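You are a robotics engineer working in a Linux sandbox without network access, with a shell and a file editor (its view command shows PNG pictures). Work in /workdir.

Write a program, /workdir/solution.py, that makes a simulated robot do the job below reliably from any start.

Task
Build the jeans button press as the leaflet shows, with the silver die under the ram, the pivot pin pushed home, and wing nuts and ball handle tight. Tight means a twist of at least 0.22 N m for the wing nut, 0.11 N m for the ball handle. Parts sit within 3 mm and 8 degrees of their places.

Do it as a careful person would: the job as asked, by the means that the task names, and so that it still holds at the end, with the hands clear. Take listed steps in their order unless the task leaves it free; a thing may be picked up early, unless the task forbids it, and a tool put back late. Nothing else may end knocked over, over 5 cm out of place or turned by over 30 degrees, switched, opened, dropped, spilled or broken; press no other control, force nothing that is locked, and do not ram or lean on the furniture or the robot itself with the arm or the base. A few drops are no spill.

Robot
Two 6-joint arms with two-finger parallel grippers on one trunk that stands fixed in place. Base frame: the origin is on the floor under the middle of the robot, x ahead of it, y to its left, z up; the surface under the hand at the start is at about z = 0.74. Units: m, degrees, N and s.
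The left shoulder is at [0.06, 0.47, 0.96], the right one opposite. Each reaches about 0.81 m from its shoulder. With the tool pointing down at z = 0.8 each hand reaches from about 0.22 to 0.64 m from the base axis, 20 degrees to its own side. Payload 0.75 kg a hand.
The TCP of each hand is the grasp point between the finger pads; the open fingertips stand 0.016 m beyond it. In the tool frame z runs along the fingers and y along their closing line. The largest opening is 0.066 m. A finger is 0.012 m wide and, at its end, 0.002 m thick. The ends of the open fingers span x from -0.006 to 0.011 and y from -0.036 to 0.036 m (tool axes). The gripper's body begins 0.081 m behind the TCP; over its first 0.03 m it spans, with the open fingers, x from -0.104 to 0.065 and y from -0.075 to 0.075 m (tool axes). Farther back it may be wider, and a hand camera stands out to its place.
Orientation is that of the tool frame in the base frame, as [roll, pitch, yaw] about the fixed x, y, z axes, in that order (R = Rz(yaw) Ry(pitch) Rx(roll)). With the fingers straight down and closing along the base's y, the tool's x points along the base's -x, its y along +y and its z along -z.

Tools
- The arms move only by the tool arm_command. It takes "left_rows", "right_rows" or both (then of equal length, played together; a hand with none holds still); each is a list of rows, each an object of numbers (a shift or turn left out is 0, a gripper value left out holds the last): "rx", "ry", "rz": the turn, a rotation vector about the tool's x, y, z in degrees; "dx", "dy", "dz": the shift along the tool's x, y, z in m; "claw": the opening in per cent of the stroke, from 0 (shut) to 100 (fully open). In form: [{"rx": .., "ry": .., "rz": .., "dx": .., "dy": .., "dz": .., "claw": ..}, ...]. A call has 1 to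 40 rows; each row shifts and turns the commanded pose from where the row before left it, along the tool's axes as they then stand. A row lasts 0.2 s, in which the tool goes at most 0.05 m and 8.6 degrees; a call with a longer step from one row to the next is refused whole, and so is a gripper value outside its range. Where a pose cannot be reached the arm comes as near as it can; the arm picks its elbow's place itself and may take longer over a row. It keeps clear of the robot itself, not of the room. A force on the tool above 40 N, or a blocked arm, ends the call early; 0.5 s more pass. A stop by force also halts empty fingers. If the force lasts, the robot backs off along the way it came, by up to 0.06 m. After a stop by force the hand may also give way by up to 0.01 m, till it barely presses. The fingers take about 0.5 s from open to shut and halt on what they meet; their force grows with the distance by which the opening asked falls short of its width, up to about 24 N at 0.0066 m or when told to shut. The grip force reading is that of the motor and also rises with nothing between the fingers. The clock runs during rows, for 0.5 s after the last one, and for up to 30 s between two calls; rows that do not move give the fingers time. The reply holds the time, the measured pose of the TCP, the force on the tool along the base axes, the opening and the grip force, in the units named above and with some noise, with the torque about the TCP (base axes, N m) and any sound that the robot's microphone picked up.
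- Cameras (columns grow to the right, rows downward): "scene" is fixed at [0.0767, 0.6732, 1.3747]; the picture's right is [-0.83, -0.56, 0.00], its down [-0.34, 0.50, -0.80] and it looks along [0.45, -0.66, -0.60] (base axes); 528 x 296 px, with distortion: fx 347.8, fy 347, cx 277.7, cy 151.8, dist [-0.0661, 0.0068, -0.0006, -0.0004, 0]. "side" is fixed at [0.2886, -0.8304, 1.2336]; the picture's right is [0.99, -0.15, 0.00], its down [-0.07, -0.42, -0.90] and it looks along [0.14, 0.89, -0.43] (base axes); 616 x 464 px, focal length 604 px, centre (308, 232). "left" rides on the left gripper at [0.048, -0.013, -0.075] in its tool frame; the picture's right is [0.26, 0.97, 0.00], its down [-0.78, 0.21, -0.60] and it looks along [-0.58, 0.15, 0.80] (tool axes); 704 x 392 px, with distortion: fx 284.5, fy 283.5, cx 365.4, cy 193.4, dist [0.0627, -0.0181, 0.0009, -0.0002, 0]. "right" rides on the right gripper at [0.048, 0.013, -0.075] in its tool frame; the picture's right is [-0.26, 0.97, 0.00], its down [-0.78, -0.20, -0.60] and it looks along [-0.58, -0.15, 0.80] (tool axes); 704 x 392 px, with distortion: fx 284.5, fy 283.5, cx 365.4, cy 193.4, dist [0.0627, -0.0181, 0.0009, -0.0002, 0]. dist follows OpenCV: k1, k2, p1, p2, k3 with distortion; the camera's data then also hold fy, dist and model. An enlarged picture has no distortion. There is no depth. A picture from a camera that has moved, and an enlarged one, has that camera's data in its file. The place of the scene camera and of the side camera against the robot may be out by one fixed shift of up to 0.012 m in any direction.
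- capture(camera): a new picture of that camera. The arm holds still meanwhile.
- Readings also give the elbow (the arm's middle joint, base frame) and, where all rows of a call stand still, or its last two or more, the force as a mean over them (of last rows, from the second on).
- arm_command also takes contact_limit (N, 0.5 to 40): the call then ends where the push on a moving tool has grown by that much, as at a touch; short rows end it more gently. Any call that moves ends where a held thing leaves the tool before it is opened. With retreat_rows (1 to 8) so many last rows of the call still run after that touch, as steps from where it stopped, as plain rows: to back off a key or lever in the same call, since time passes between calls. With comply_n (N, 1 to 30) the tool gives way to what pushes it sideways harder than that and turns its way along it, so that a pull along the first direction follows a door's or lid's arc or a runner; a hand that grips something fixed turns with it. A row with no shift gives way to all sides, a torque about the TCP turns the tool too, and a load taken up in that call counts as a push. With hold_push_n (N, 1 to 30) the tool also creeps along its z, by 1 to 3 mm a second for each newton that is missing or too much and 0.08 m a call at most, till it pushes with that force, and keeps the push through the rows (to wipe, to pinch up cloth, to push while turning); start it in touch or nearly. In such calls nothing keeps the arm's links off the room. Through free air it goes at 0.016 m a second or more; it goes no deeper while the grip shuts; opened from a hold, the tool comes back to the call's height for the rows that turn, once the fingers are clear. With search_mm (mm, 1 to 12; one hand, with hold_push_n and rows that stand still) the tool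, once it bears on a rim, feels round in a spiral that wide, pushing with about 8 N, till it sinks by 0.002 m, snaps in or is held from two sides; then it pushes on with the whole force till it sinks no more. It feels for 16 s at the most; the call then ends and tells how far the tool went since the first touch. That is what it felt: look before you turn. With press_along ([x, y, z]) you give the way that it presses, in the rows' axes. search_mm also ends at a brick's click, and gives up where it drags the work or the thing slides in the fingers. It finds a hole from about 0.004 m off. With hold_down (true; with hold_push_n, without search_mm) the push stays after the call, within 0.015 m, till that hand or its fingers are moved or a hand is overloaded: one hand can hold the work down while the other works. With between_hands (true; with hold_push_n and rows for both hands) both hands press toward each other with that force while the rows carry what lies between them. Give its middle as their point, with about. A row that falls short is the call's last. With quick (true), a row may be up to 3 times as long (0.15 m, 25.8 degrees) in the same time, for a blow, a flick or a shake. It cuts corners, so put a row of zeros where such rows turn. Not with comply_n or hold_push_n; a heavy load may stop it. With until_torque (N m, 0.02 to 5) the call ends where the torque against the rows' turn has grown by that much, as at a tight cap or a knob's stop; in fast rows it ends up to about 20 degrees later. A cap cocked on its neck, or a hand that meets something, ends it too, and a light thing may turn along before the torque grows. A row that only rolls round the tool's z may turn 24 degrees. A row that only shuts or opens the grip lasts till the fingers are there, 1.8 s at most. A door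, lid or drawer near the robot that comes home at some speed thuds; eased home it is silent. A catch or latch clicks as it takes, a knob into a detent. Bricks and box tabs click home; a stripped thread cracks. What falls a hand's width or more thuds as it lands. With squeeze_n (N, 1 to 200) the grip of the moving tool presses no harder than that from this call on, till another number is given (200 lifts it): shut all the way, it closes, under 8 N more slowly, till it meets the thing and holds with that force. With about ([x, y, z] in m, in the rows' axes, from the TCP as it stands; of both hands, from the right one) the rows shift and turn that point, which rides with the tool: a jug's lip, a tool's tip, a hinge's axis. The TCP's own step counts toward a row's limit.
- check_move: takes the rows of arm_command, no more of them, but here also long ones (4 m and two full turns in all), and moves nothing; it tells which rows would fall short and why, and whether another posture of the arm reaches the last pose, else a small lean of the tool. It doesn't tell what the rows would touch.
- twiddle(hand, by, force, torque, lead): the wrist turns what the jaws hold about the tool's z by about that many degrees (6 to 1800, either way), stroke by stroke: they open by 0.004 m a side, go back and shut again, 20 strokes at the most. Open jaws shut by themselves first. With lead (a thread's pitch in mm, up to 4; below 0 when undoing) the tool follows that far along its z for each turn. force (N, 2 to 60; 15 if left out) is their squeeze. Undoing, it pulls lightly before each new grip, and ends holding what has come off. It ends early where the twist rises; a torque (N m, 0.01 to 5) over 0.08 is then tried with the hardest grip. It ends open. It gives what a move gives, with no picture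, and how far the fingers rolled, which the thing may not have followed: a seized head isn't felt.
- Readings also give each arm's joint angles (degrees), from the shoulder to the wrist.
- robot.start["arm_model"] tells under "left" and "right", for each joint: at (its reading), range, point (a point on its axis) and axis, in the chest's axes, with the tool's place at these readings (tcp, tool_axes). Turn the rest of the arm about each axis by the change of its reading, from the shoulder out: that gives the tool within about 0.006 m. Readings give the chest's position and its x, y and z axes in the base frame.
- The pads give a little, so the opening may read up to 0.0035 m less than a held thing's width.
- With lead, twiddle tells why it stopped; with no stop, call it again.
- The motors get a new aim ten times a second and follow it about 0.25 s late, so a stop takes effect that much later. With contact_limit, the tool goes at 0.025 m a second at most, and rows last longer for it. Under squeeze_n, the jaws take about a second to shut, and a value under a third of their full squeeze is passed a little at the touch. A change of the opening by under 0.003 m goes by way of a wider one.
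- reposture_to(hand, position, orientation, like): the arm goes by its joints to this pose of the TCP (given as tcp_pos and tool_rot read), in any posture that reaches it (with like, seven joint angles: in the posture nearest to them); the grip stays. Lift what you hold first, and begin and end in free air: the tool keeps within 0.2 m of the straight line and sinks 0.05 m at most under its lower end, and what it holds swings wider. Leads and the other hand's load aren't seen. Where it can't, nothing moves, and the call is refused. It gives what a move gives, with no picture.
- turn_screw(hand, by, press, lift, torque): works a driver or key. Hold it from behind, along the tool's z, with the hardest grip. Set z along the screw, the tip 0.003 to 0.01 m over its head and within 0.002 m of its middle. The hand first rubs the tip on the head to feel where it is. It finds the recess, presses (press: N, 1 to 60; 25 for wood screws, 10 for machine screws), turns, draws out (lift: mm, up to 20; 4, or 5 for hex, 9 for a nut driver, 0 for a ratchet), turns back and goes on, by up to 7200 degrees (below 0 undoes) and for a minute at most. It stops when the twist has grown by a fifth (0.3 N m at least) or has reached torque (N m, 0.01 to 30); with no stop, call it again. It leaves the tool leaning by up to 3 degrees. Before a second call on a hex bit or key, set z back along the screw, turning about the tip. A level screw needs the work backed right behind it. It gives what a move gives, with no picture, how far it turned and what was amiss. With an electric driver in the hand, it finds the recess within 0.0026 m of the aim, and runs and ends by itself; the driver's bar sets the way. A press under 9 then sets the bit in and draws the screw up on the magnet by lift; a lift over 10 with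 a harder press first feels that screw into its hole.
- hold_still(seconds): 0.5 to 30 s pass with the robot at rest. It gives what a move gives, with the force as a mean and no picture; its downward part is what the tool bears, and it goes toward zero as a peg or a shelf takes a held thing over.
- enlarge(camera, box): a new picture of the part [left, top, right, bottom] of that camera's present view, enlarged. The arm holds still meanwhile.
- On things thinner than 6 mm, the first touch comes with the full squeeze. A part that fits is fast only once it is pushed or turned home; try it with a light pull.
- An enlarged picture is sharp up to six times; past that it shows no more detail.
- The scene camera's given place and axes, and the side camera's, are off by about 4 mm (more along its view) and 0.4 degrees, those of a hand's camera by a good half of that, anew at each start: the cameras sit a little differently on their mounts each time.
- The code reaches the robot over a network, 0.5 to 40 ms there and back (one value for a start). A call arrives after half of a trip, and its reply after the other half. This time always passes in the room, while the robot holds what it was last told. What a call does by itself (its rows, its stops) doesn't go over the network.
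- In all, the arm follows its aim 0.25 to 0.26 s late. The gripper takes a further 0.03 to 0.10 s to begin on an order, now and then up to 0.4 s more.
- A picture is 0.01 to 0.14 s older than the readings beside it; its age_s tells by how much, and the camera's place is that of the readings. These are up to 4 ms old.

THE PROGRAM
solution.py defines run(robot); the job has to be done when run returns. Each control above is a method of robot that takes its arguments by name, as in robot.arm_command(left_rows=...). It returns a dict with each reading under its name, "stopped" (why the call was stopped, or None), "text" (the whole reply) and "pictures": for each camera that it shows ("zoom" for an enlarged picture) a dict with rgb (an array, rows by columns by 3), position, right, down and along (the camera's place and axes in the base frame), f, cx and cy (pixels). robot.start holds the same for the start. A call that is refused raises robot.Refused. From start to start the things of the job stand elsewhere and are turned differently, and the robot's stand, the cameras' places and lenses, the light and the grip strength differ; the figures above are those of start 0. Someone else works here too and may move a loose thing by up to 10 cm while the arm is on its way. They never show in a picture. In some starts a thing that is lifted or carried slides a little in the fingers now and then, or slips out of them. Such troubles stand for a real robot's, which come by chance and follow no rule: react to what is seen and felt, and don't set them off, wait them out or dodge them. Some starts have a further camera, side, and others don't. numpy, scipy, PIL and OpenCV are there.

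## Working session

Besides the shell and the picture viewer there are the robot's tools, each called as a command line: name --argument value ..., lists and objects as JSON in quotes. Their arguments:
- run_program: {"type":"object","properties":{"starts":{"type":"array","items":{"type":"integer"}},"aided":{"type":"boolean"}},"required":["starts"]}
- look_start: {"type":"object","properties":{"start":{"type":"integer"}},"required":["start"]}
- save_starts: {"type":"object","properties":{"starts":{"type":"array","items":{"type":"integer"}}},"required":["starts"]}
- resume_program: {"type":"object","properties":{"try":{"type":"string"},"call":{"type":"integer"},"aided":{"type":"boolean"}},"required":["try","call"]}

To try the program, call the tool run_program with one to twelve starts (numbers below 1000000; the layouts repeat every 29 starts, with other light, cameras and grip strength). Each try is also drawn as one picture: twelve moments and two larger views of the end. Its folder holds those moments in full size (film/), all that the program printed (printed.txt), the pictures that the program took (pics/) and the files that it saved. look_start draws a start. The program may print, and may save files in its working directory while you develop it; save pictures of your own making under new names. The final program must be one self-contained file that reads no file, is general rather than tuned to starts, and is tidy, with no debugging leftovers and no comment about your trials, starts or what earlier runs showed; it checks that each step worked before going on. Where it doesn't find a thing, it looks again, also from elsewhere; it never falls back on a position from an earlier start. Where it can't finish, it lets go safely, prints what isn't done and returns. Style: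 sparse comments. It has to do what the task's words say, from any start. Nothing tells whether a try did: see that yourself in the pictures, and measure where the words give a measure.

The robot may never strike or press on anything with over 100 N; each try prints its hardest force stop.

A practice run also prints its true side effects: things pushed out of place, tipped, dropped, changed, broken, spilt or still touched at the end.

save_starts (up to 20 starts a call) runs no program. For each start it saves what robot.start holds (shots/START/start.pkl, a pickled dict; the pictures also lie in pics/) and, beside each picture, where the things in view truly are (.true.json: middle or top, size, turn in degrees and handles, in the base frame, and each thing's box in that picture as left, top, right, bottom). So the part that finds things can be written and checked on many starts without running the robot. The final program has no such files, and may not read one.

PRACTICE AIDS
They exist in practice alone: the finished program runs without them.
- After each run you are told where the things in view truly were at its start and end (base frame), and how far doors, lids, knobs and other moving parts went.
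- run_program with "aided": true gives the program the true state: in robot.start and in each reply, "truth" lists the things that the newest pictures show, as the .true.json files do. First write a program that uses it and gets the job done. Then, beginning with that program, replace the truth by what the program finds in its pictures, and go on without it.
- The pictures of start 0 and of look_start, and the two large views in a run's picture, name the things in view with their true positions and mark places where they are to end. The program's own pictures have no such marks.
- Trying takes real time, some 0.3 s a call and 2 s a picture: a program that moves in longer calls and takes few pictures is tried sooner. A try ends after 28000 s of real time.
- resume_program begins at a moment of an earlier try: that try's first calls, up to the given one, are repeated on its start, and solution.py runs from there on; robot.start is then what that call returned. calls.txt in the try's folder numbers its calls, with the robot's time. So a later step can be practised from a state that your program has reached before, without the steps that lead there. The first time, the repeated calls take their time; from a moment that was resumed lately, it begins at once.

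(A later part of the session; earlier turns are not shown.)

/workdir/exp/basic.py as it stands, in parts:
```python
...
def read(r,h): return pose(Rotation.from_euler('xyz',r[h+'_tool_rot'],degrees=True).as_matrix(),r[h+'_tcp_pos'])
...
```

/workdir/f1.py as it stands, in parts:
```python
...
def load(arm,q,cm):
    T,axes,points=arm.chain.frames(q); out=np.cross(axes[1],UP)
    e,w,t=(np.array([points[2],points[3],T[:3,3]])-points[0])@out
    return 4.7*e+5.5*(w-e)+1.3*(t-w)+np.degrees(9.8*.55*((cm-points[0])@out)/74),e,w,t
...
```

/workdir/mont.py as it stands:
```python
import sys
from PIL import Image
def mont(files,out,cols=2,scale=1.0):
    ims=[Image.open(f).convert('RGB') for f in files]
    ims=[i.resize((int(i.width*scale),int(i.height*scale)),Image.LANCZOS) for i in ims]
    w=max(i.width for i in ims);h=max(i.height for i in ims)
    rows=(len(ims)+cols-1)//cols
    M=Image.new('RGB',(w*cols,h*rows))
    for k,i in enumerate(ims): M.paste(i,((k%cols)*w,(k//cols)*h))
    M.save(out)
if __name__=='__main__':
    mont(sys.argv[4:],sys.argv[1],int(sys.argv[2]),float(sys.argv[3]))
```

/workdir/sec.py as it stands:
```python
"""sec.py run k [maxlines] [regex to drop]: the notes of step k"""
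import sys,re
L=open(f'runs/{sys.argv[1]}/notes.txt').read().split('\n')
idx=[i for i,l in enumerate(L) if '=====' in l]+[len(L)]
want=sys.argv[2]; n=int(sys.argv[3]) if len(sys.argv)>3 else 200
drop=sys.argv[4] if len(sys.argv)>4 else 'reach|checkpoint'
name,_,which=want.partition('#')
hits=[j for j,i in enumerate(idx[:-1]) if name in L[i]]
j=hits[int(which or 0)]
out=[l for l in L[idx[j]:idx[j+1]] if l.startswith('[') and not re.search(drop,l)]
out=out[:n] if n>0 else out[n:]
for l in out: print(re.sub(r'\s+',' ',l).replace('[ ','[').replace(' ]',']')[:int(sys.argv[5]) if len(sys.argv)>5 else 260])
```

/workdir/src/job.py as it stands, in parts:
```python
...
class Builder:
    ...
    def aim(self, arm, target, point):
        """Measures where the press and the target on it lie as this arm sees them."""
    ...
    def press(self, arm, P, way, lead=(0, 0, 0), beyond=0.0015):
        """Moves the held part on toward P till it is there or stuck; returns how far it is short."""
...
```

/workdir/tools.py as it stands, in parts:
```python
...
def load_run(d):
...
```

```bash
cd /workdir && python sec.py 034_start0 'wing nut#1' 34 'reach|checkpoint' 420; echo; python sec.py 034_start0 'wing nut#0' 18 'reach|checkpoint' 420
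```

```text
[506] ===== wing nut 833
[506] plan wing nut right ((0, 0, 12.5), (1, 0, 0)) 20 1 0.119 True
[506] go left 1 [15.3 -34.2 122.9 1.2 92.1 0.2]
[507] go right 2 [55.6 42.4 76.9 -7.9 77.2 -30.4]
[510] fit wing nut [1.7 1.1 0.1] [-0. -0.1 -0.3] 0.772 238
[520] width 33 of 33.6 off [0.5 -0.4 1.2]
[522] gauge wing nut [0.7 -0.2 0.] [0.7 -0.5 -0.] 0.754 3
[522] go right 4 [31.1 46.1 67. 25.2 62.4 96.5]
[524] gauge wing nut [-0. 0. -0.] [0.4 -0.1 -0.] 0.718 3
[526] aim [-1.5 3.3 0.4] [-0.1 0.4 1.] 0.884 529
[526] aim base [-0.2 0.1 0.2] [-0.1 -0.2 -0.1] 0.923 475
[545] probe 2.6/6.1T 0.8/5.1T 1.6/5.3T 0.3/4.7 0.6/3.1T 0.5/2.7 0.4/1.2 0.4/1.0 0.4/0.9 0.1/0.2 0.1/0.2 0.1/0.2 0.2/0.2W 0.2/0.2W 0.3/0.2W 0.1/0.1W 0.1/0.2W 0.0/0.1W 0.2/-0.0 met [-0. -0.1 0.] turn [0.1 -0.2 0.8]
[548] gauge wing nut [0.1 0.1 0.1] [-0.3 0.1 0.] 0.768 3
[550] aim [-1.3 -0.3 0.1] [-0.1 -0. -0.3] 0.903 493
[550] aim base [0. -0. -0.1] [0. -0. 0.1] 0.992 400
[565] probe 3.2/9.8T 0.8/7.9 0.7/5.0 0.7/3.3T 0.2/1.3 0.3/0.1 0.4/0.1 0.5/0.0 0.5/0.0W 0.4/0.1W 0.3/0.1W 0.5/0.0W 0.4/0.1W 0.5/0.0W 0.6/-0.1 met [0.3 0.4 -0.] turn [-0.4 -0.6 1.1]
[568] gauge wing nut [-0. 0. 0.] [-0.3 -0.2 0.] 0.751 3
[570] aim [-0.8 -0.1 0.2] [-0.1 0. -0.3] 0.9 496
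[570] aim base [0. -0. -0.1] [0.1 -0. 0.1] 0.987 397
[592] probe 3.1/8.2T 0.5/8.1 0.4/7.8 1.3/6.6T 0.8/5.7T 0.8/5.6T 0.4/4.7 0.4/4.5 0.3/3.0 0.3/2.5 0.4/1.6 0.5/1.5 0.1/0.1 0.1/0.1 0.1/0.1 0.1/0.1W 0.1/0.1W 0.2/0.0W 0.3/-0.1W 0.2/0.0W 0.2/-0.1W 0.3/-0.1 met [-0. 0.1 -0.] turn [-0.4 -0.7 0.8]
[595] gauge wing nut [0.1 -0. 0.] [-0.2 -0.1 -0.] 0.778 3
[597] aim [-0.8 -0.3 0.1] [-0.1 0.1 -0.3] 0.918 495
[597] aim base [0. 0. -0.] [0. -0. 0.] 0.991 395
[614] probe 3.5/9.5T 1.2/6.5T 0.3/6.6 1.0/4.6T 0.3/3.9 0.3/3.2 0.6/1.1 0.7/0.3 0.7/0.3 0.7/0.2 0.7/0.2W 0.7/0.2W 0.6/0.2W 0.5/0.1W 0.8/0.3W 0.7/0.2W 0.6/-0.0 met [-0.6 0.2 0.] turn [-0.4 -0.6 0.5]
[617] gauge wing nut [0.5 0. 0.4] [0.2 -0.1 -0.9] 0.774 3
[619] aim [-0.3 -0.3 0.2] [-0.1 0.1 0.1] 0.891 500
[619] aim base [-0.1 -0. -0.1] [0. -0. -0.1] 0.985 397
[638] probe 3.1/7.3T 0.3/6.4 0.4/6.0 1.7/6.0T 1.1/4.4T 0.5/3.9 0.4/3.7 0.6/1.6 0.5/1.6 0.6/0.7 0.6/0.7 0.6/0.7 0.7/0.7W 0.6/0.7W 0.6/0.7W 0.6/0.6W 0.5/0.8W 0.6/0.7W 0.6/0.6 met [0.6 -0.4 -0.] turn [0.6 -0.4 -0.5]
[641] gauge wing nut [-0.7 0. 0.3] [-1. 0.8 1.4] 0.766 3
[643] aim [0.6 0.3 0.1] [-0.2 0.1 0.2] 0.899 485
[643] aim base [-0. -0. -0.1] [0. -0. -0.] 0.987 391
[662] probe 3.1/7.8T 1.3/7.6T 1.1/7.3T 2.2/6.8T 2.4/4.9T 2.0/4.6T 1.7/4.7T 0.3/3.9 1.0/3.2T 0.8/0.5 0.6/0.4 0.5/0.4 0.5/0.4W 0.7/0.4W 0.7/0.4W 0.6/0.4W 0.8/0.5W 0.5/0.2W 0.5/0.1 met [-0.4 0.2 0.] turn [0.3 -0.3 0.3]
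[665] gauge wing nut [0.2 -0. 0.4] [0.2 0.6 -1.] 0.796 3
[667] aim [0.7 -0.4 -0.1] [0. -0.1 0.1] 0.899 484

[201] ===== wing nut 275
[201] plan wing nut left ((0, 0, 12.5), (1, 0, 0)) 20 1 0.102 True
[201] go right 1 [-18.5 -34.8 123. 3.3 91.2 -0.8]
[202] go left 1 [-41. 36.2 89.4 -17.1 67.4 -46.8]
[205] fit wing nut [-0.4 -0.3 -0.1] [0.1 0.1 -0.2] 0.791 234
[209] width 33 of 33.6 off [-0.5 0.1 0.1]
[211] gauge wing nut [0.1 -0.1 0.2] [-0.1 0.8 -0.2] 0.764 3
[211] go left 2 [-41.2 45. 69.1 -7.7 48.5 -154.1]
[213] gauge wing nut [0. -0.1 -0.1] [-0.2 -0.5 -0.3] 0.705 3
[215] aim [-1.2 -1.4 -0.3] [0.1 -0.4 -0.] 0.885 505
[215] aim base [0.1 0.1 -0.] [-0. 0.1 -0.] 0.949 456
[235] probe 2.5/9.0T 2.1/6.5T 1.5/6.6T 1.3/6.9T 0.7/6.1 0.2/5.1 0.3/4.8 0.3/4.6 2.9/-0.2 2.4/-0.2 1.3/-1.1 1.3/-1.1 1.3/-1.1 1.2/-1.1W 1.4/-1.1W 1.2/-1.2W 1.1/-1.2W 1.1/-1.2W 0.7/-1.4W 0.8/-1.3 met [-2.4 0.1 0.] turn [-0.4 0.3 -0.5]
[238] gauge wing nut [-0.2 0. -0.4] [-0.2 0.7 -0.6] 0.717 3
[240] aim [-2.3 0.7 0.1] [-0. 0. 0.8] 0.837 507
[240] aim base [0.1 0.1 0.] [-0. 0.1 0.] 0.956 445
[258] probe 1.5/9.8T 0.2/10.3 1.6/8.5T 0.2/6.4 0.7/3.0T 0.3/2.2 1.2/1.7T 1.0/0.7 1.2/0.2 1.2/-0.2 1.2/-0.2 1.3/-0.2W 0.8/-1.2W 0.9/-1.3W 1.0/-1.3W 0.8/-1.2W 0.9/-1.3W 0.8/-1.3 met [0.7 -1. -0.] turn [-0.6 -0.7 -0.5]
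[258] start thread 66
[260] let go [2. -0.7 -0.2]
```

```bash
cd /workdir && cat tools.py | head -70; ls runs/034_start0 | head -50; cat pk.py rf.py
```

```text
import pickle,glob,json,sys,os
import numpy as np
from PIL import Image
def lib(*names,**consts):
    g=dict(consts)
    for n in names: exec(compile(open(n).read(),n,'exec'),g)
    g.update(consts)
    return g
def load_run(d):
    log=pickle.load(open(d+'/log.pkl','rb'))
    files=sorted([f for f in glob.glob(d+'/pics/*.png') if not os.path.basename(f).startswith('000')],key=lambda f:int(os.path.basename(f).split('_')[0]))
    files=files[len(files)-sum(len(e[3]['pictures']) for e in log[1:]):]
    out=[];k=0;last=log[0][3]
    for n,name,kw,r in log[1:]:
        if 'left_tcp_pos' in r: last=r
        for cam,p in r['pictures'].items():
            p=dict(p); p['file']=files[k]; k+=1
            out.append(dict(n=n,cam=kw.get('camera',cam),zoom=cam=='zoom',pic=p,state=last))
    return log,out
def rgb(p):
    p=dict(p); p['rgb']=np.array(Image.open(p['file']).convert('RGB')); return p

class Fake:
    def __init__(self,start): self.start=start
def survey_views(g,d,upto=10**9):
    """arms and views of a run, with q of each picture"""
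    log,out=load_run(d)
    start=dict(log[0][3]); start['pictures']={k:rgb(dict(p,file=f'{d}/pics/000_{k}.png')) for k,p in start['pictures'].items()}
    arms={s:g['Arm'](Fake(start),s) for s in ('left','right')}
    views=[]
    for o in out:
        if o['cam'] not in arms or o['n']>upto: continue
        a=arms[o['cam']]; a.take(o['state']); v=a._seen(rgb(o['pic'])); v.zoomed=o['zoom']; v.n=o['n']; views.append(v)
    truth={}
    for e in log:
        for t in e[3].get('truth',[]): truth.setdefault((t['name'],tuple(t['centre'])),t)
    return arms,views,list(truth.values()),start

def calibrated(g,s):
    c=pickle.load(open('tmp/cal9.pkl','rb'))[s]
    arms,views,truth,start=survey_views(g,f'runs/009_start{s}')
    for a in arms.values(): a.errors=c['errors'][a.side].copy(); a.calibrated=True
    for v in views:
        v.T=v.arm.camera(v.q,v.told); v.blockers=[(v.fingers,v.arm.fk(v.q),0.0005)]
    seen=[]
    for t in truth:
        t=dict(t); t['centre']=np.array(t['centre'])+c['off']
        if not any(u['name']==t['name'] and np.linalg.norm(u['centre']-t['centre'])<.01 for u in seen): seen.append(t)
    return arms,views,seen,c['base'],start
calls.txt
film
film.png
log.pkl
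notes.txt
pics
printed.txt
solution.py
stash.pkl
state_0.pkl
state_1.pkl
state_10.pkl
state_11in.pkl
state_12.pkl
state_12in.pkl
state_2.pkl
state_3.pkl
state_3in.pkl
state_5.pkl
state_6.pkl
state_7.pkl
state_8.pkl
state_9.pkl
state_survey.pkl
"""pk.py cols scale run:n,n ... : the pictures of these calls -> tmp/m.png"""
from tools import *
from mont import mont
files=[]
for spec in sys.argv[3:]:
    run,ns=spec.split(':'); log,out=load_run('runs/'+run)
    for n in map(int,ns.split(',')): files.append(min(out,key=lambda o:abs(o['n']-n))['pic']['file'])
mont(files,'tmp/m.png',int(sys.argv[1]),float(sys.argv[2]))
"""rf.py run:n kind [prior mm deg] : refit stash entry with the present shapes and overlay"""
from tools import *
import cv2
g=lib('src/kin.py','src/cam.py','src/shapes.py','src/fit.py'); globals().update(g)
tiles=[]
kind=sys.argv[1]
for spec in sys.argv[2:]:
    run,ns=spec.split(':'); d='runs/'+run
    log,out=load_run(d); S=pickle.load(open(d+'/stash.pkl','rb'))
    for n in map(int,ns.split(',')):
        o=[o for o in out if o['n']==n][0]; v=View(rgb(o['pic'])); im=v.rgb.copy()
        s,T=[(s,T) for s in S for T,m in s.get('views',[]) if m==n and s['kind']==kind][-1]
        v.T=T
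        P,share,c=fit_shape([v],SHAPES[kind],s['T0'],leeway(1.5,4),0.003)
        print(n,share,c,(P[:3,3]-s['T0'][:3,3])*1e3,np.degrees(rotvec(P[:3,:3]@s['T0'][:3,:3].T)))
        _,px,_=edge_points(v,SHAPES[kind],P,[],500)
        for p in px: cv2.circle(im,(int(p[0]*16),int(p[1]*16)),10,(255,0,0),-1,cv2.LINE_AA,4)
        tiles.append(cv2.resize(im,(704,392)))
while len(tiles)%2 and len(tiles)>1: tiles.append(tiles[0]*0)
Image.fromarray(np.vstack([np.hstack(tiles[i:i+2]) for i in range(0,len(tiles),2)])).save('tmp/ov.png')
```

```bash
cd /workdir && cat > tmp/n1.py <<'E'
import re,sys
for s in (0,1,2,3,4,6,10,12):
    L=open(f'runs/034_start{s}/notes.txt').read().split('\n')
    idx=[i for i,l in enumerate(L) if '=====' in l]+[len(L)]
    for a,b in zip(idx,idx[1:]):
        if not re.search('wing nut|ball',L[a]): continue
        out=[]
        for l in L[a:b]:
            if ' plan ' in l: out.append(l.split('plan')[1].split('(')[0].split()[-1]+' p'+l.split('))')[1].split()[0])
            if 'probe' in l: out.append('P'+l.split(' met')[0].split()[-1])
            if 'start thread' in l: out.append('st'+l.split()[-1])
            if 'TRUE' in l and not any(o.startswith('T') for o in out): out.append('T'+re.sub(r'\s+',' ',l.split('TRUE')[1].split('|')[0]))
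            if 'watch' in l and not any(o.startswith('W') for o in out): out.append('W'+re.sub(r'\s+',' ',l.split('off')[1]))
        print(s,L[a].split('=====')[1][:9],' '.join(out))
E
python tmp/n1.py
```

```text
0  wing nut left p20 P0.8/-1.3 P0.8/-1.3 st66 T wing nut [-84.8 0.4 27. ] yaw 235 tilt 0  W [-0.3 0. 6.1] spin 0.273 0.609 195 12
0  wing nut right p20 P0.2/-0.0 P0.6/-0.1 P0.3/-0.1 P0.6/-0.0 P0.6/0.6 P0.5/0.1 P0.6/0.1 P0.5/1.0
0  ball 1.3 right p50 P0.7/-0.1 P1.0/-2.5 st54 T ball [-111.8 1.9 179. ] yaw -69 tilt 0  W [1.4 0.2 6.6] spin 0.265 0.808 183 1
1  wing nut left p40 P0.0/-0.4 P0.3/-0.5 st78 T wing nut [-85. 0. 27.] yaw 268 tilt 0  W [-0. -0.2 6.2] spin 2.51 0.702 201 1
1  wing nut right p20
1  ball 1.6 right p50 P0.6/-2.7 st54 T ball [-109.6 0.7 179. ] yaw 172 tilt 0  W [-1.6 -0.6 6.2] spin 2.36 0.772 218 1
2  wing nut left p20 P1.0/-0.9 st78 T wing nut [-85. 0. 27.] yaw 225 tilt 0  W [-0.9 -0. 6.2] spin 1.02 0.642 207 1
2  wing nut right p20
2  ball 878 right p60 P1.0/-3.1 st18 W [ 3.5 -1.6 9.2] spin -4.47 0.103 221 1
3  wing nut left p10 P0.3/-1.2 st66 T wing nut [-85.8 0.4 27. ] yaw 134 tilt 0  W [-0.5 -0. 6.5] spin 178 0.608 217 12
3  wing nut right p40 P0.5/1.3 P0.8/0.5 P0.5/0.1 P1.0/0.3 P0.8/0.4 P0.3/0.2 P0.9/1.1 P1.0/0.3
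3  ball 1.3 left p30 P1.1/-2.8 st96
4  wing nut right p40 P0.5/-1.3 st24 T wing nut [-85. 0. 27.] yaw -24 tilt 0  W [-0.1 0.1 6. ] spin -1.4 0.626 216 1
4  wing nut right p20 P0.2/-0.7 st66 T wing nut [-84.2 0.6 27. ] yaw 232 tilt 0  W [ 0. -0.1 6.4] spin 0.388 0.644 231 1
6  wing nut left p40 P0.4/-0.2 P0.2/-0.8 st54 T wing nut [-84.8 -0.6 27. ] yaw 157 tilt 0  W [0.3 0.1 6.2] spin 179 0.566 217 12
6  wing nut right p50 P0.8/1.3 P0.6/2.0 P0.6/2.2 P0.9/2.3 P0.6/1.2
6  ball 1.3 right p10 left p30 P1.2/-3.3 st60 W [ 0.1 -7.8 6.4] spin 0.101 0.111 206 1
10  wing nut left p20 P0.4/-1.3 st84 T wing nut [-85. 0. 27.] yaw 217 tilt 0  W [ 0.2 -0.3 6.3] spin 180 0.623 204 12
10  wing nut right p30 P0.7/-0.5 st54 T wing nut [-84.6 -0.2 22. ] yaw -32 tilt 0  W [ 0.7 -0. 6.2] spin -0.0418 0.665 236 1
12  wing nut left p20 P1.2/-0.5 P0.6/-0.6 st102 T wing nut [-85.6 -0.2 27. ] yaw 214 tilt 0  W [-2.3 0.4 4.6] spin 2.37 0.634 202 1
12  wing nut right p40 P1.2/-4.0 st54 T wing nut [ 53. -47. 6.] yaw -4 tilt 121  W [1.5 3.8 6.6] spin 154 0.258 208 12
```

```bash
cd /workdir && python sec.py 034_start3 'washer#0' 14 'checkpoint' 200; python sec.py 034_start3 'washer#1' 12 'checkpoint' 200; echo; python sec.py 034_start6 'washer#1' 14 'checkpoint' 200; python sec.py 034_start6 'silver' 6 'checkpoint' 200; echo; python sec.py 034_start2 'wing nut#1' 16 'checkpoint|reach' 300; echo; python sec.py 034_start10 'spring' 30 'checkpoint|reach' 260
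```

```text
[165] ===== washer 187
[165] plan washer left ((0, 0, 1), (0, 1, 0)) 0 1 0.628 True
[165] go right 1 [-15.5 -36.1 123. 2.7 91.4 0.9]
[166] go left 1 [-44.4 18.1 117.7 1. 43.3 46.2]
[169] fit washer [0.3 0.8 0.6] [-0.1 -0. 0.5] 0.873 259
[170] reach [3.2 0.5 -0.1]
[171] reach [0.4 -1.1 -0.6]
[172] reach [1.4 0.3 1.3]
[176] width 2.2 of 18 off [-1.3 -4. 0.6]
[176] FAILED 1 ent call last):
[179] ===== washer 211
[179] plan washer left ((0, 0, 1), (0, 1, 0)) 30 1 0.928 True
[179] go left 1 [-59.2 42.6 80.5 16.1 82.4 26.1]
[182] fit washer [0.4 -0.8 0.6] [0.1 -0.1 -0.2] 0.878 259
[183] reach [0. -1.9 -0.7]
[184] reach [-0.5 1.2 1.2]
[185] reach [0.3 -0.5 1.1]
[190] width 9.4 of 18 off [-0.3 -0.8 0.2]
[190] FAILED 2 ent call last):

[145] ===== washer 214
[145] plan washer right ((0, 0, 1), (0, 1, 0)) 30 1 1.79 True
[145] go left 1 [14.2 -33.2 122.4 -3.3 90.7 -6.1]
[146] go right 1 [52.9 46.2 73.6 30.3 38.1 125.6]
[149] fit washer [-1.1 1. 0.5] [0.1 0. -0.2] 0.902 259
[150] reach [-1.8 -0.4 0.5]
[151] reach [-0.3 0.2 0.6]
[152] reach [-0.3 -1.9 -0.4]
[157] width 16.7 of 18 off [-0.1 -0. 0.7]
[159] gauge washer [0.2 0. -0.4] [0. 0.2 0.] 0.876 3
[159] go right 3 [45.1 48.4 67.2 -21.6 39.5 -132.9]
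[160] >> arm_command stopped in row 23 (right hand): the held thing left the tool; the commanded pose is now the measured one stopped in row 23 (right hand): the held thing left the tool; the commande
[160] FAILED 2 lf._send(rows, **options)
[162] go right 1 [-19.2 -32.8 121.5 1.5 90.3 0.2]
[600] ===== silver die 939
[600] plan silver die left ((0, 0, 19.5), (0, 1, 0)) 60 1 3.73 True
[600] go right 1 [-19.2 -32.8 121.5 1.5 90.3 0.2]
[601] go left 1 [-19.5 7.5 150.8 -60.5 -12.4 36.6]
[604] fit silver die [3.1 2.5 0.] [-0. 0. 7.6] 0.233 188
[604] FAILED 5 .py", line 1995, in main

[285] ===== wing nut 444
[285] plan wing nut right ((0, 0, 12.5), (1, 0, 0)) 20 1 1.46 True
[285] go left 1 [14.3 -33.7 123. -3.7 92.8 -3.6]
[286] go right 1 [31. 22.7 114.9 17.2 54.8 40.6]
[289] fit wing nut [1.2 0.9 0.] [-0. -0. -0.2] 0.738 240
[296] width 32.9 of 33.6 off [-1.2 -0.2 0.5]
[298] gauge wing nut [-1.2 -0.1 -0.2] [0.3 -0.1 -0.3] 0.674 3
[298] go right 1 [37.4 53.2 54. 19. 65.4 105.]
[300] gauge wing nut [-0. -0. -0.1] [0.2 -0.4 -0.1] 0.727 3
[302] aim [1.1 0.2 1.] [0.4 1. -0.8] 0.691 506
[302] aim base [-0.3 0.2 0.2] [0. -0. -0.2] 0.974 390
[320] >> reposture_to stopped (right hand): the force on the tool passed its limit at 40 N (the readings are from after the stop); the commanded pose is now the measured one stops so far: 1, the hardest at 40 N | stopped (right hand): the force on the tool passed its limit at 40 N (the readings are 
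[320] FAILED 4 ^^^^^^^^^^^^^^^^^^^^^^^^^^^^^^^^^^^^^^^^^^^^^^^^^^^
[321] >> reposture_to None stops so far: 1, the hardest at 40 N
[322] >> arm_command None stops so far: 1, the hardest at 40 N
[322] go right 1 [-19. -35. 123.3 -1.8 90.1 -2.]

[1480] ===== spring 2.07e+03
[1480] plan spring left ((0, 0, 17), (0, 1, 0)) 20 1 0.612 True
[1480] go left 1 [-28.9 28.5 101.9 13.2 63.5 42.8]
[1483] fit spring [-0.2 1.1 -0.4] [-0. 0. 0.2] 0.719 164
[1488] width 17.8 of 18.4 off [1.5 0.9 1.2]
[1490] gauge spring [0.5 -0.1 0.5] [-0.7 -1.9 -0.3] 0.732 3
[1490] go left 2 [-40.7 38.2 62.1 -9.2 62.7 -156.9]
[1493] gauge spring [-0.4 0.3 0.7] [0.4 1.2 0.1] 0.743 3
[1495] aim [4.2 -3.2 -3.9] [-0. -0.7 1.1] 0.444 219
[1495] aim frame [4.7 -11. -12.3] [-0. 0.1 0.4] 0.425 372
[1522] probe 1.2/4.7T 0.6/4.2 0.6/4.5 0.8/2.5T 0.9/2.5T 0.7/2.4T 0.7/2.4T 0.6/2.4T 0.4/2.5 0.4/2.5 0.4/2.4 0.4/2.4W 0.4/2.3W 2.2/2.7T 2.1/2.6T 1.1/2.4T 0.4/2.5W 1.4/2.3T 2.2/2.4T 1.1/3.2T 0.6/2.5W 1.7/2.7T 1.7/5.0T 0.8/5.8W 4.1/2.5W 0.6/3.0 met [0.6 -0.5 0.3] 
[1525] gauge spring [-0. 0.1 0.3] [-0.8 1.1 -0.3] 0.792 3
[1527] aim [-1.3 -3.7 -13.2] [0. 0.2 -0.4] 0.311 214
[1527] aim frame [8.6 -10.8 -31.3] [-0. 0.1 -0.1] 0.347 318
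[1573] probe 5.6/12.9T 2.9/12.7T 0.5/12.6 0.6/12.6 0.7/12.5 0.7/12.5 0.7/12.5 0.7/12.4 0.7/12.4 0.7/12.4 0.7/12.4 0.6/12.3 0.5/12.2 0.5/12.2 0.5/12.3 0.5/12.2 0.7/12.3 0.7/12.2 0.9/12.2 1.0/12.1 1.2/12.1 1.3/12.0 1.3/12.0 1.5/12.0T 1.5/11.9T 1.3/12.0 1.3/12.0 
[1576] gauge spring [-0.9 -0.1 -0.4] [-0.8 -0.1 -0.2] 0.645 3
[1578] aim [7.6 -6.1 -31.6] [0. 0. 0.] 0.0345 116
[1578] aim frame [11.9 -7.7 -62.9] [-0. 0. 0.] 0.056 304
[1579] >> arm_command stopped in row 16 (left hand): the force on the tool passed its limit at 40 N (the readings are from after the stop); the commanded pose is now the measured one stops so far: 1, the hardest at 40 N | stopped in row 16 (left hand): the for
[1579] FAILED 8 ^
[1580] >> reposture_to None stops so far: 1, the hardest at 40 N
[1581] >> arm_command None stops so far: 1, the hardest at 40 N
[1581] go left 1 [14.9 -34.8 123.6 -4.6 91.6 -3.6]
[1582] >> arm_command None stops so far: 1, the hardest at 40 N
[1583] >> arm_command None heard: thud, thud, thud | stops so far: 1, the hardest at 40 N
```

```bash
cd /workdir && python pk.py 2 1.0 034_start3:169,182 034_start6:159,604 034_start10:1494,1495 && cp tmp/m.png tmp/m1.png; python sec.py 034_start10 'wing nut#1' -14 'checkpoint|reach' 260;  python sec.py 034_start10 'wing nut#0' -10 'checkpoint|reach' 260; grep TRUE runs/034_start10/notes.txt | tail -3
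```

```text
[1350] watch [0.5 0.2 0.1] off [-0.4 -1.1 -0.1] spin 11.8 0.621 216 1
[1350] TRUE wing nut [-85.4 0.2 22.] yaw -31 tilt 0 | base [480. 32. 765.] -87
[1350] TRUE wing nut [84.8 0.3 22.] yaw 136 tilt 0 | base [480. 32. 765.] -87
[1351] orbit right 30 1 72 0.685
[1351] go right 1 [36.7 37.7 84.7 29.5 32.3 127.8]
[1355] aim [-1.3 -1.5 0.2] [-0. 0.2 -0.1] 0.756 656
[1355] aim base [-0. 0.9 0.1] [0.1 0.1 -0.1] 0.973 453
[1356] watch [0.7 1.3 0.3] off [0.3 0.2 -0.] spin 0.134 0.605 209 12
[1364] watch [0.2 0.1 -0.] off [0.5 0.3 -0.1] spin -0.0473 0.629 219 1
[1367] stroke 79 from 54.2 by 17.8 width 13.6 13.2 twist -0.01 (0.00) friction 0.02 miss [0.3 -0. -0.7] skew [-0.2 -0.1 0.]
[1369] watch [-0.1 0.3 -0.1] off [0.4 0.5 -0.1] spin 13.7 0.598 236 12
[1369] TRUE wing nut [-85.4 0.2 22.] yaw -31 tilt 0 | base [480. 32. 765.] -87
[1369] TRUE wing nut [84.8 0.3 22.] yaw 132 tilt 0 | base [480. 32. 765.] -87
[1369] FAILED 4 Traceback (most recent call last):
[466] watch [-0.9 -3.1 1.] off [-6.7 2.2 1.6] spin 3.06 0.651 187 1
[470] stroke 17 from 10.5 by 110 width 13.4 13.4 twist 0.07 (0.11) friction 0.07 miss [-1.3 -3.6 2.] skew [0.9 3.1 -1.]
[472] watch [1.2 3.8 -1.1] off [-5.5 6. 0.5] spin 30 0.681 202 12
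[472] TRUE wing nut [-84.6 -0.2 22.] yaw -32 tilt 0 | base [476. 32. 765.] -88
[473] orbit left 30 -1 126 1.26
[473] go left 2 [-46.1 33. 92.9 29.8 36. -66.1]
[477] aim [-6.7 2. 0.2] [0.1 -0. 1.9] 0.63 675
[477] aim base [-0. 0.1 0.2] [-0.1 0.1 -0.1] 0.876 583
[478] watch [3.5 -4.6 0.1] off [-2.2 1.2 0.4] spin 23.8 0.269 217 12
[478] FAILED 3 ~~~~~~~^^^^^^^^^^^^
[1407]    TRUE silver die [-30.4  -0.7  13. ] yaw 165 tilt 0 | base [480.  32. 765.] -87
[1440]    TRUE brass die [-50.9 -48.6   3. ] yaw -76 tilt 0 | base [480.  32. 765.] -87
[1480]    TRUE black die [  5.2 -48.6  13. ] yaw 178 tilt 0 | base [480.  32. 765.] -87
```

View /workdir/tmp/m1.png

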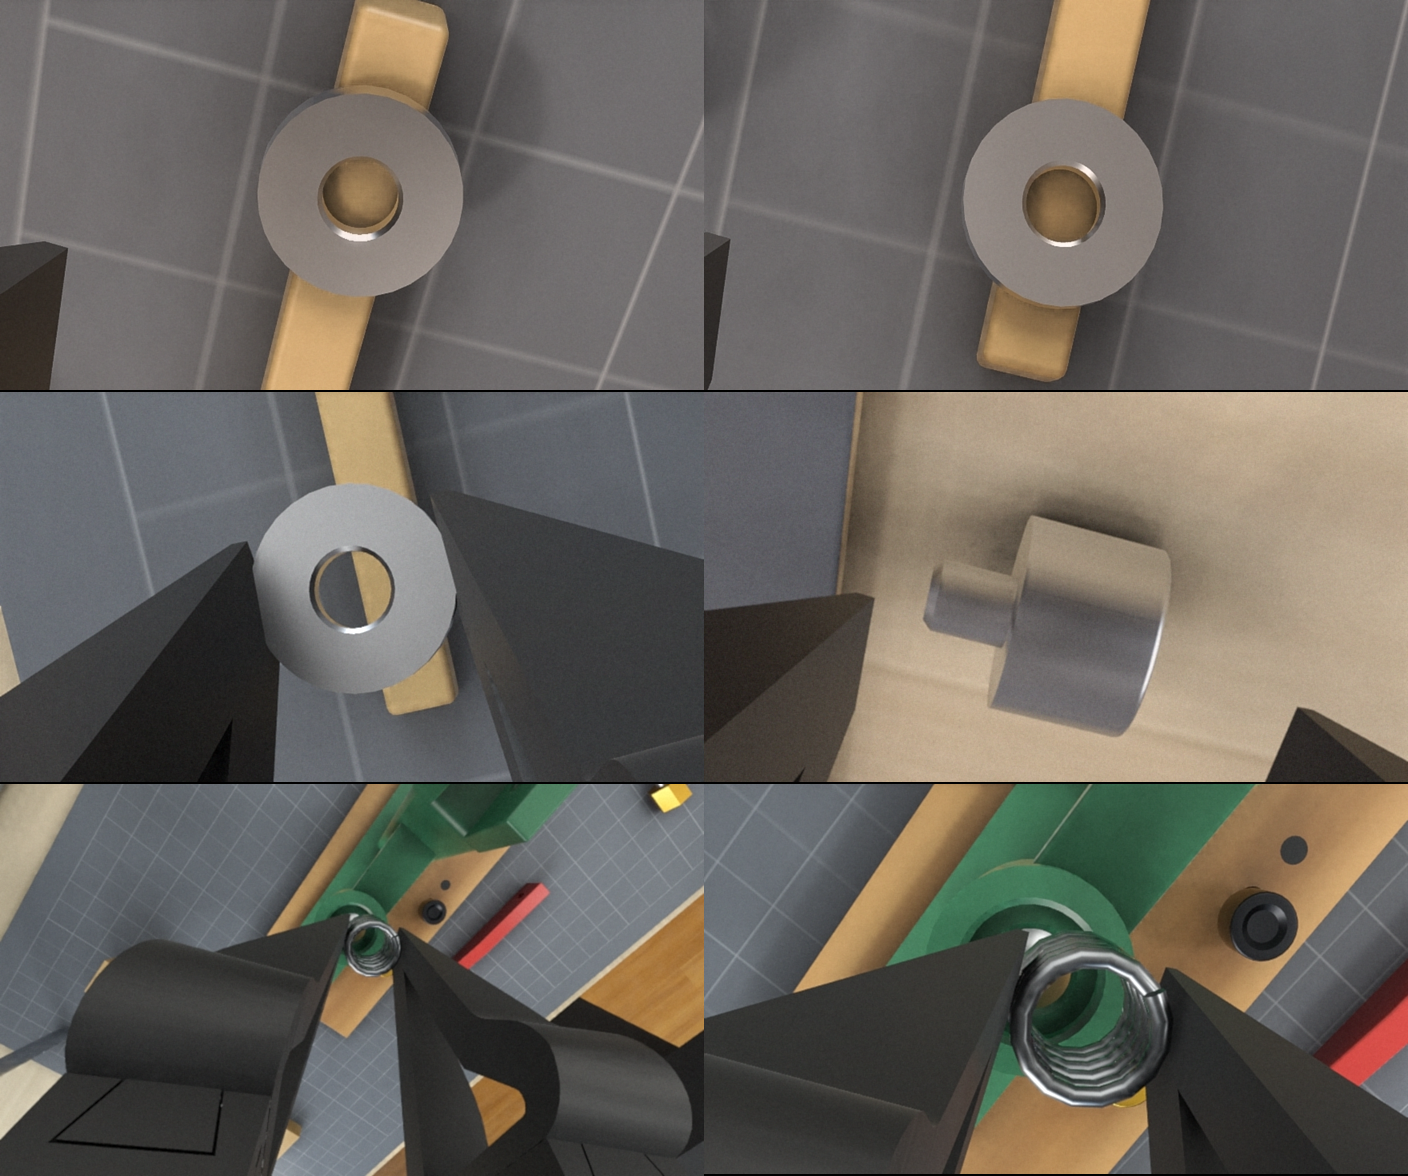

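```bash
cd /workdir && cat > tmp/n2.py <<'E'
import re,glob
for f in sorted(glob.glob('runs/0[23]*/notes.txt')):
    L=open(f).read().split('\n')
    for i,l in enumerate(L):
        if 'plan washer' in l:
            out=[f[5:16],l.split('washer')[1].split('(')[0],l.split('))')[1].split()[0]]
            for m in L[i+1:i+14]:
                m=re.sub(r'\s+',' ',m).replace('[ ','[').replace(' ]',']')
                if 'fit washer' in m: out.append('fit'+m.split('washer')[1].split(']')[0]+']')
                if 'width' in m: out.append(m.split('width')[1])
                if 'gauge washer' in m: out.append('G'+m.split('washer')[1][:48]); break
                if 'FAILED' in m: break
            print(' '.join(out))
E
python tmp/n2.py | tail -40; python - <<'E'
import pickle,numpy as np
log=pickle.load(open('/workdir/runs/034_start3/log.pkl','rb'))
for n,name,kw,r in log[168:191]:
    if 'left_tcp_pos' in r: print(n,name,np.round(np.array(r['left_tcp_pos'])*1e3,1),r['left_gripper_width'],r['left_gripper_force'],r['left_force'],r['clock'])
E
```

```text
021_start0/  left  20 fit [-0.1 0.3 0.7]  16.7 of 18 off [0.3 -0.3 -0.3] G [0.7 -0.3 -0.1] [-0.2 -1.4 -0.] 0.909 3
021_start0/  right  10 fit [0.5 0.6 0.3]  16.7 of 18 off [1. -0.3 -0.1] G [1.9 -0.4 -0.3] [0.5 -0.6 0.1] 0.762 3
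022_start0/  right  10 fit [0.9 0.8 0.2]  16.7 of 18 off [0.6 -0.2 0.3] G [1.7 -0.4 -0.5] [0.4 -0.7 0.1] 0.774 3
023_start7/  left  30 fit [0.2 0. 0.5]  16.6 of 18 off [0.4 0.1 0.8] G [0.5 -0.2 -0.2] [-0.1 0.2 -0.1] 0.894 3
023_start7/  left  30 fit [0.1 -0.1 0.6]  16.6 of 18 off [0.6 -0.9 0.1] G [0.3 -0.2 -0.3] [-0. 0. -0.] 0.94 3
034_start0/  left  20 fit [-0.2 0.5 0.6]  16.7 of 18 off [-0.1 0.4 -0.1] G [0.3 -0.2 -0.1] [-0.1 -0.3 0.] 0.826 3
034_start0/  right  10 fit [1. 0.8 0.3]  16.7 of 18 off [1.2 -0.6 -0.2] G [1.5 -0. -0.5] [0.1 -0.4 0.] 0.693 3
034_start1/  left  30 fit [0.8 -0.2 0.6]  16.6 of 18 off [0.8 0.9 0.4] G [0.5 -0.2 -0.4] [-0. 0.1 0.] 0.872 3
034_start1/  right  10 fit [-0.6 2.2 0.7]  16.5 of 18 off [0.3 -1.6 0.1] G [0.5 0. -0.7] [0.3 -0.8 0.1] 0.722 3
034_start10  left  10 fit [-0.5 -1.9 0.4]  16.4 of 18 off [1. 0.1 1.1] G [1.1 -0.1 -0.3] [1.3 0.5 -0.2] 0.863 3
034_start10  right  20 fit [-0.9 0.6 0.7]  16.4 of 18 off [-3.1 -2. 1.1] G [0.6 0.2 -0.3] [0.2 -0.3 0.1] 0.896 3
034_start12  left  10 fit [0.4 0.3 0.7]  16.5 of 18 off [0.6 -0.2 1.4] G [0.5 -0.3 -0.3] [0.4 -0.3 0.1] 0.765 3
034_start12  left  30 fit [0.3 -0.3 0.7]  16.8 of 18 off [0.6 0.1 0.7] G [0.6 -0.3 -0.7] [-0.1 0.3 -0.] 0.799 3
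034_start2/  left  10 fit [0.7 0.1 0.5]  16.7 of 18 off [1.2 -0.1 1.6] G [0.3 0.1 -0.3] [0.4 0. 0.1] 0.792 3
034_start2/  right  20 fit [1. 0.9 0.6]  16.7 of 18 off [0.8 0.8 1.3] G [1. -0.2 0.1] [-0. -0.3 0.] 0.91 3
034_start3/  left  0 fit [0.3 0.8 0.6]  2.2 of 18 off [-1.3 -4. 0.6]
034_start3/  left  30 fit [0.4 -0.8 0.6]  9.4 of 18 off [-0.3 -0.8 0.2]
034_start4/  right  30 fit [0.9 0.2 0.5]  16.4 of 18 off [0.8 -0.7 0.1] G [3.3 -0.1 0.7] [0.1 0.3 0.1] 0.963 3
034_start4/  right  10 fit [1.1 1.2 0.4]  16.8 of 18 off [-0.7 0.7 1.1] G [0. -0. -0.3] [-0.4 0.3 -0.1] 0.693 3
034_start6/  left  20 fit [0.6 0.4 0.4]  16.7 of 18 off [-0.6 0.4 -0.2] G [0. -0. -0.5] [-0.2 -0.5 -0.1] 0.823 3
034_start6/  right  30 fit [-1.1 1. 0.5]  16.7 of 18 off [-0.1 -0. 0.7] G [0.2 0. -0.4] [0. 0.2 0.] 0.876 3
168 arm_command [322.3 216.9 810.4] 0.042 0.0 [-2.1, 2.4, -0.5] 198.8
170 arm_command [321.7 221.6 798.5] 0.042 0.0 [0.7, -0.3, 1.7] 200.2
171 arm_command [320.  218.7 787. ] 0.042 0.1 [1.0, -0.7, 2.5] 201.5
172 arm_command [321.3 219.6 773. ] 0.042 0.0 [0.0, -0.9, 1.6] 203.2
173 reposture_to [321.  220.1 771.5] 0.042 0.0 [0.1, 0.2, 2.0] 203.9
174 reposture_to [320.8 218.2 770.9] 0.042 0.0 [1.2, -0.2, 1.6] 204.7
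175 reposture_to [320.5 218.4 771.9] 0.042 0.0 [-2.2, 2.7, 0.9] 205.4
176 arm_command [317.  217.  771.6] 0.0022 25.2 [-7.0, 1.7, 7.6] 206.5
177 reposture_to [316.8 216.9 771.7] 0.0022 24.8 [-1.1, 1.9, 6.1] 207.3
178 arm_command [316.6 216.7 771.7] 0.012 0.1 [0.5, 0.3, -0.2] 208.5
179 arm_command [317.7 217.9 802.4] 0.012 0.0 [-0.3, -0.3, -2.7] 210.6
180 arm_command [318.4 140.2 802.6] 0.012 0.1 [-2.0, 3.3, 1.3] 212.9
181 arm_command [318.1 140.2 802.6] 0.042 0.0 [0.2, -1.6, 0.0] 214.3
183 arm_command [318.9 146.3 791.2] 0.042 0.1 [0.9, -0.8, 0.3] 215.7
184 arm_command [322.1 152.8 778.9] 0.042 0.0 [0.2, -0.9, 1.0] 217.0
185 arm_command [320.4 159.4 768.9] 0.042 0.0 [1.2, -1.1, 1.0] 218.5
186 reposture_to [321.2 161.8 766.7] 0.042 0.0 [-2.3, 3.8, 0.4] 219.2
187 reposture_to [320.7 158.9 766.9] 0.042 0.0 [0.0, -0.5, 1.4] 220.0
188 reposture_to [320.5 158.7 767.1] 0.042 0.1 [-0.9, 0.9, -0.2] 220.7
189 reposture_to [320.3 159.5 767.5] 0.042 0.1 [-1.1, 1.6, 1.4] 221.4
190 arm_command [320.1 159.3 767.7] 0.0094 25.4 [1.0, -0.9, 5.5] 226.9
```

```bash
cd /workdir
python - <<'E'
from tools import *
from mont import mont
log,out=load_run('runs/034_start6')
fs=[o['pic']['file'] for o in out if o['zoom'] and o['n']<44]
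print(len(fs),[ (o['n'],o['cam']) for o in out if o['zoom'] and o['n']<44])
mont(fs,'tmp/m.png',3,0.9)
E
```

```text
12 [(7, 'left'), (10, 'left'), (13, 'left'), (16, 'left'), (19, 'left'), (23, 'left'), (27, 'right'), (30, 'right'), (33, 'right'), (36, 'right'), (39, 'right'), (43, 'right')]
```

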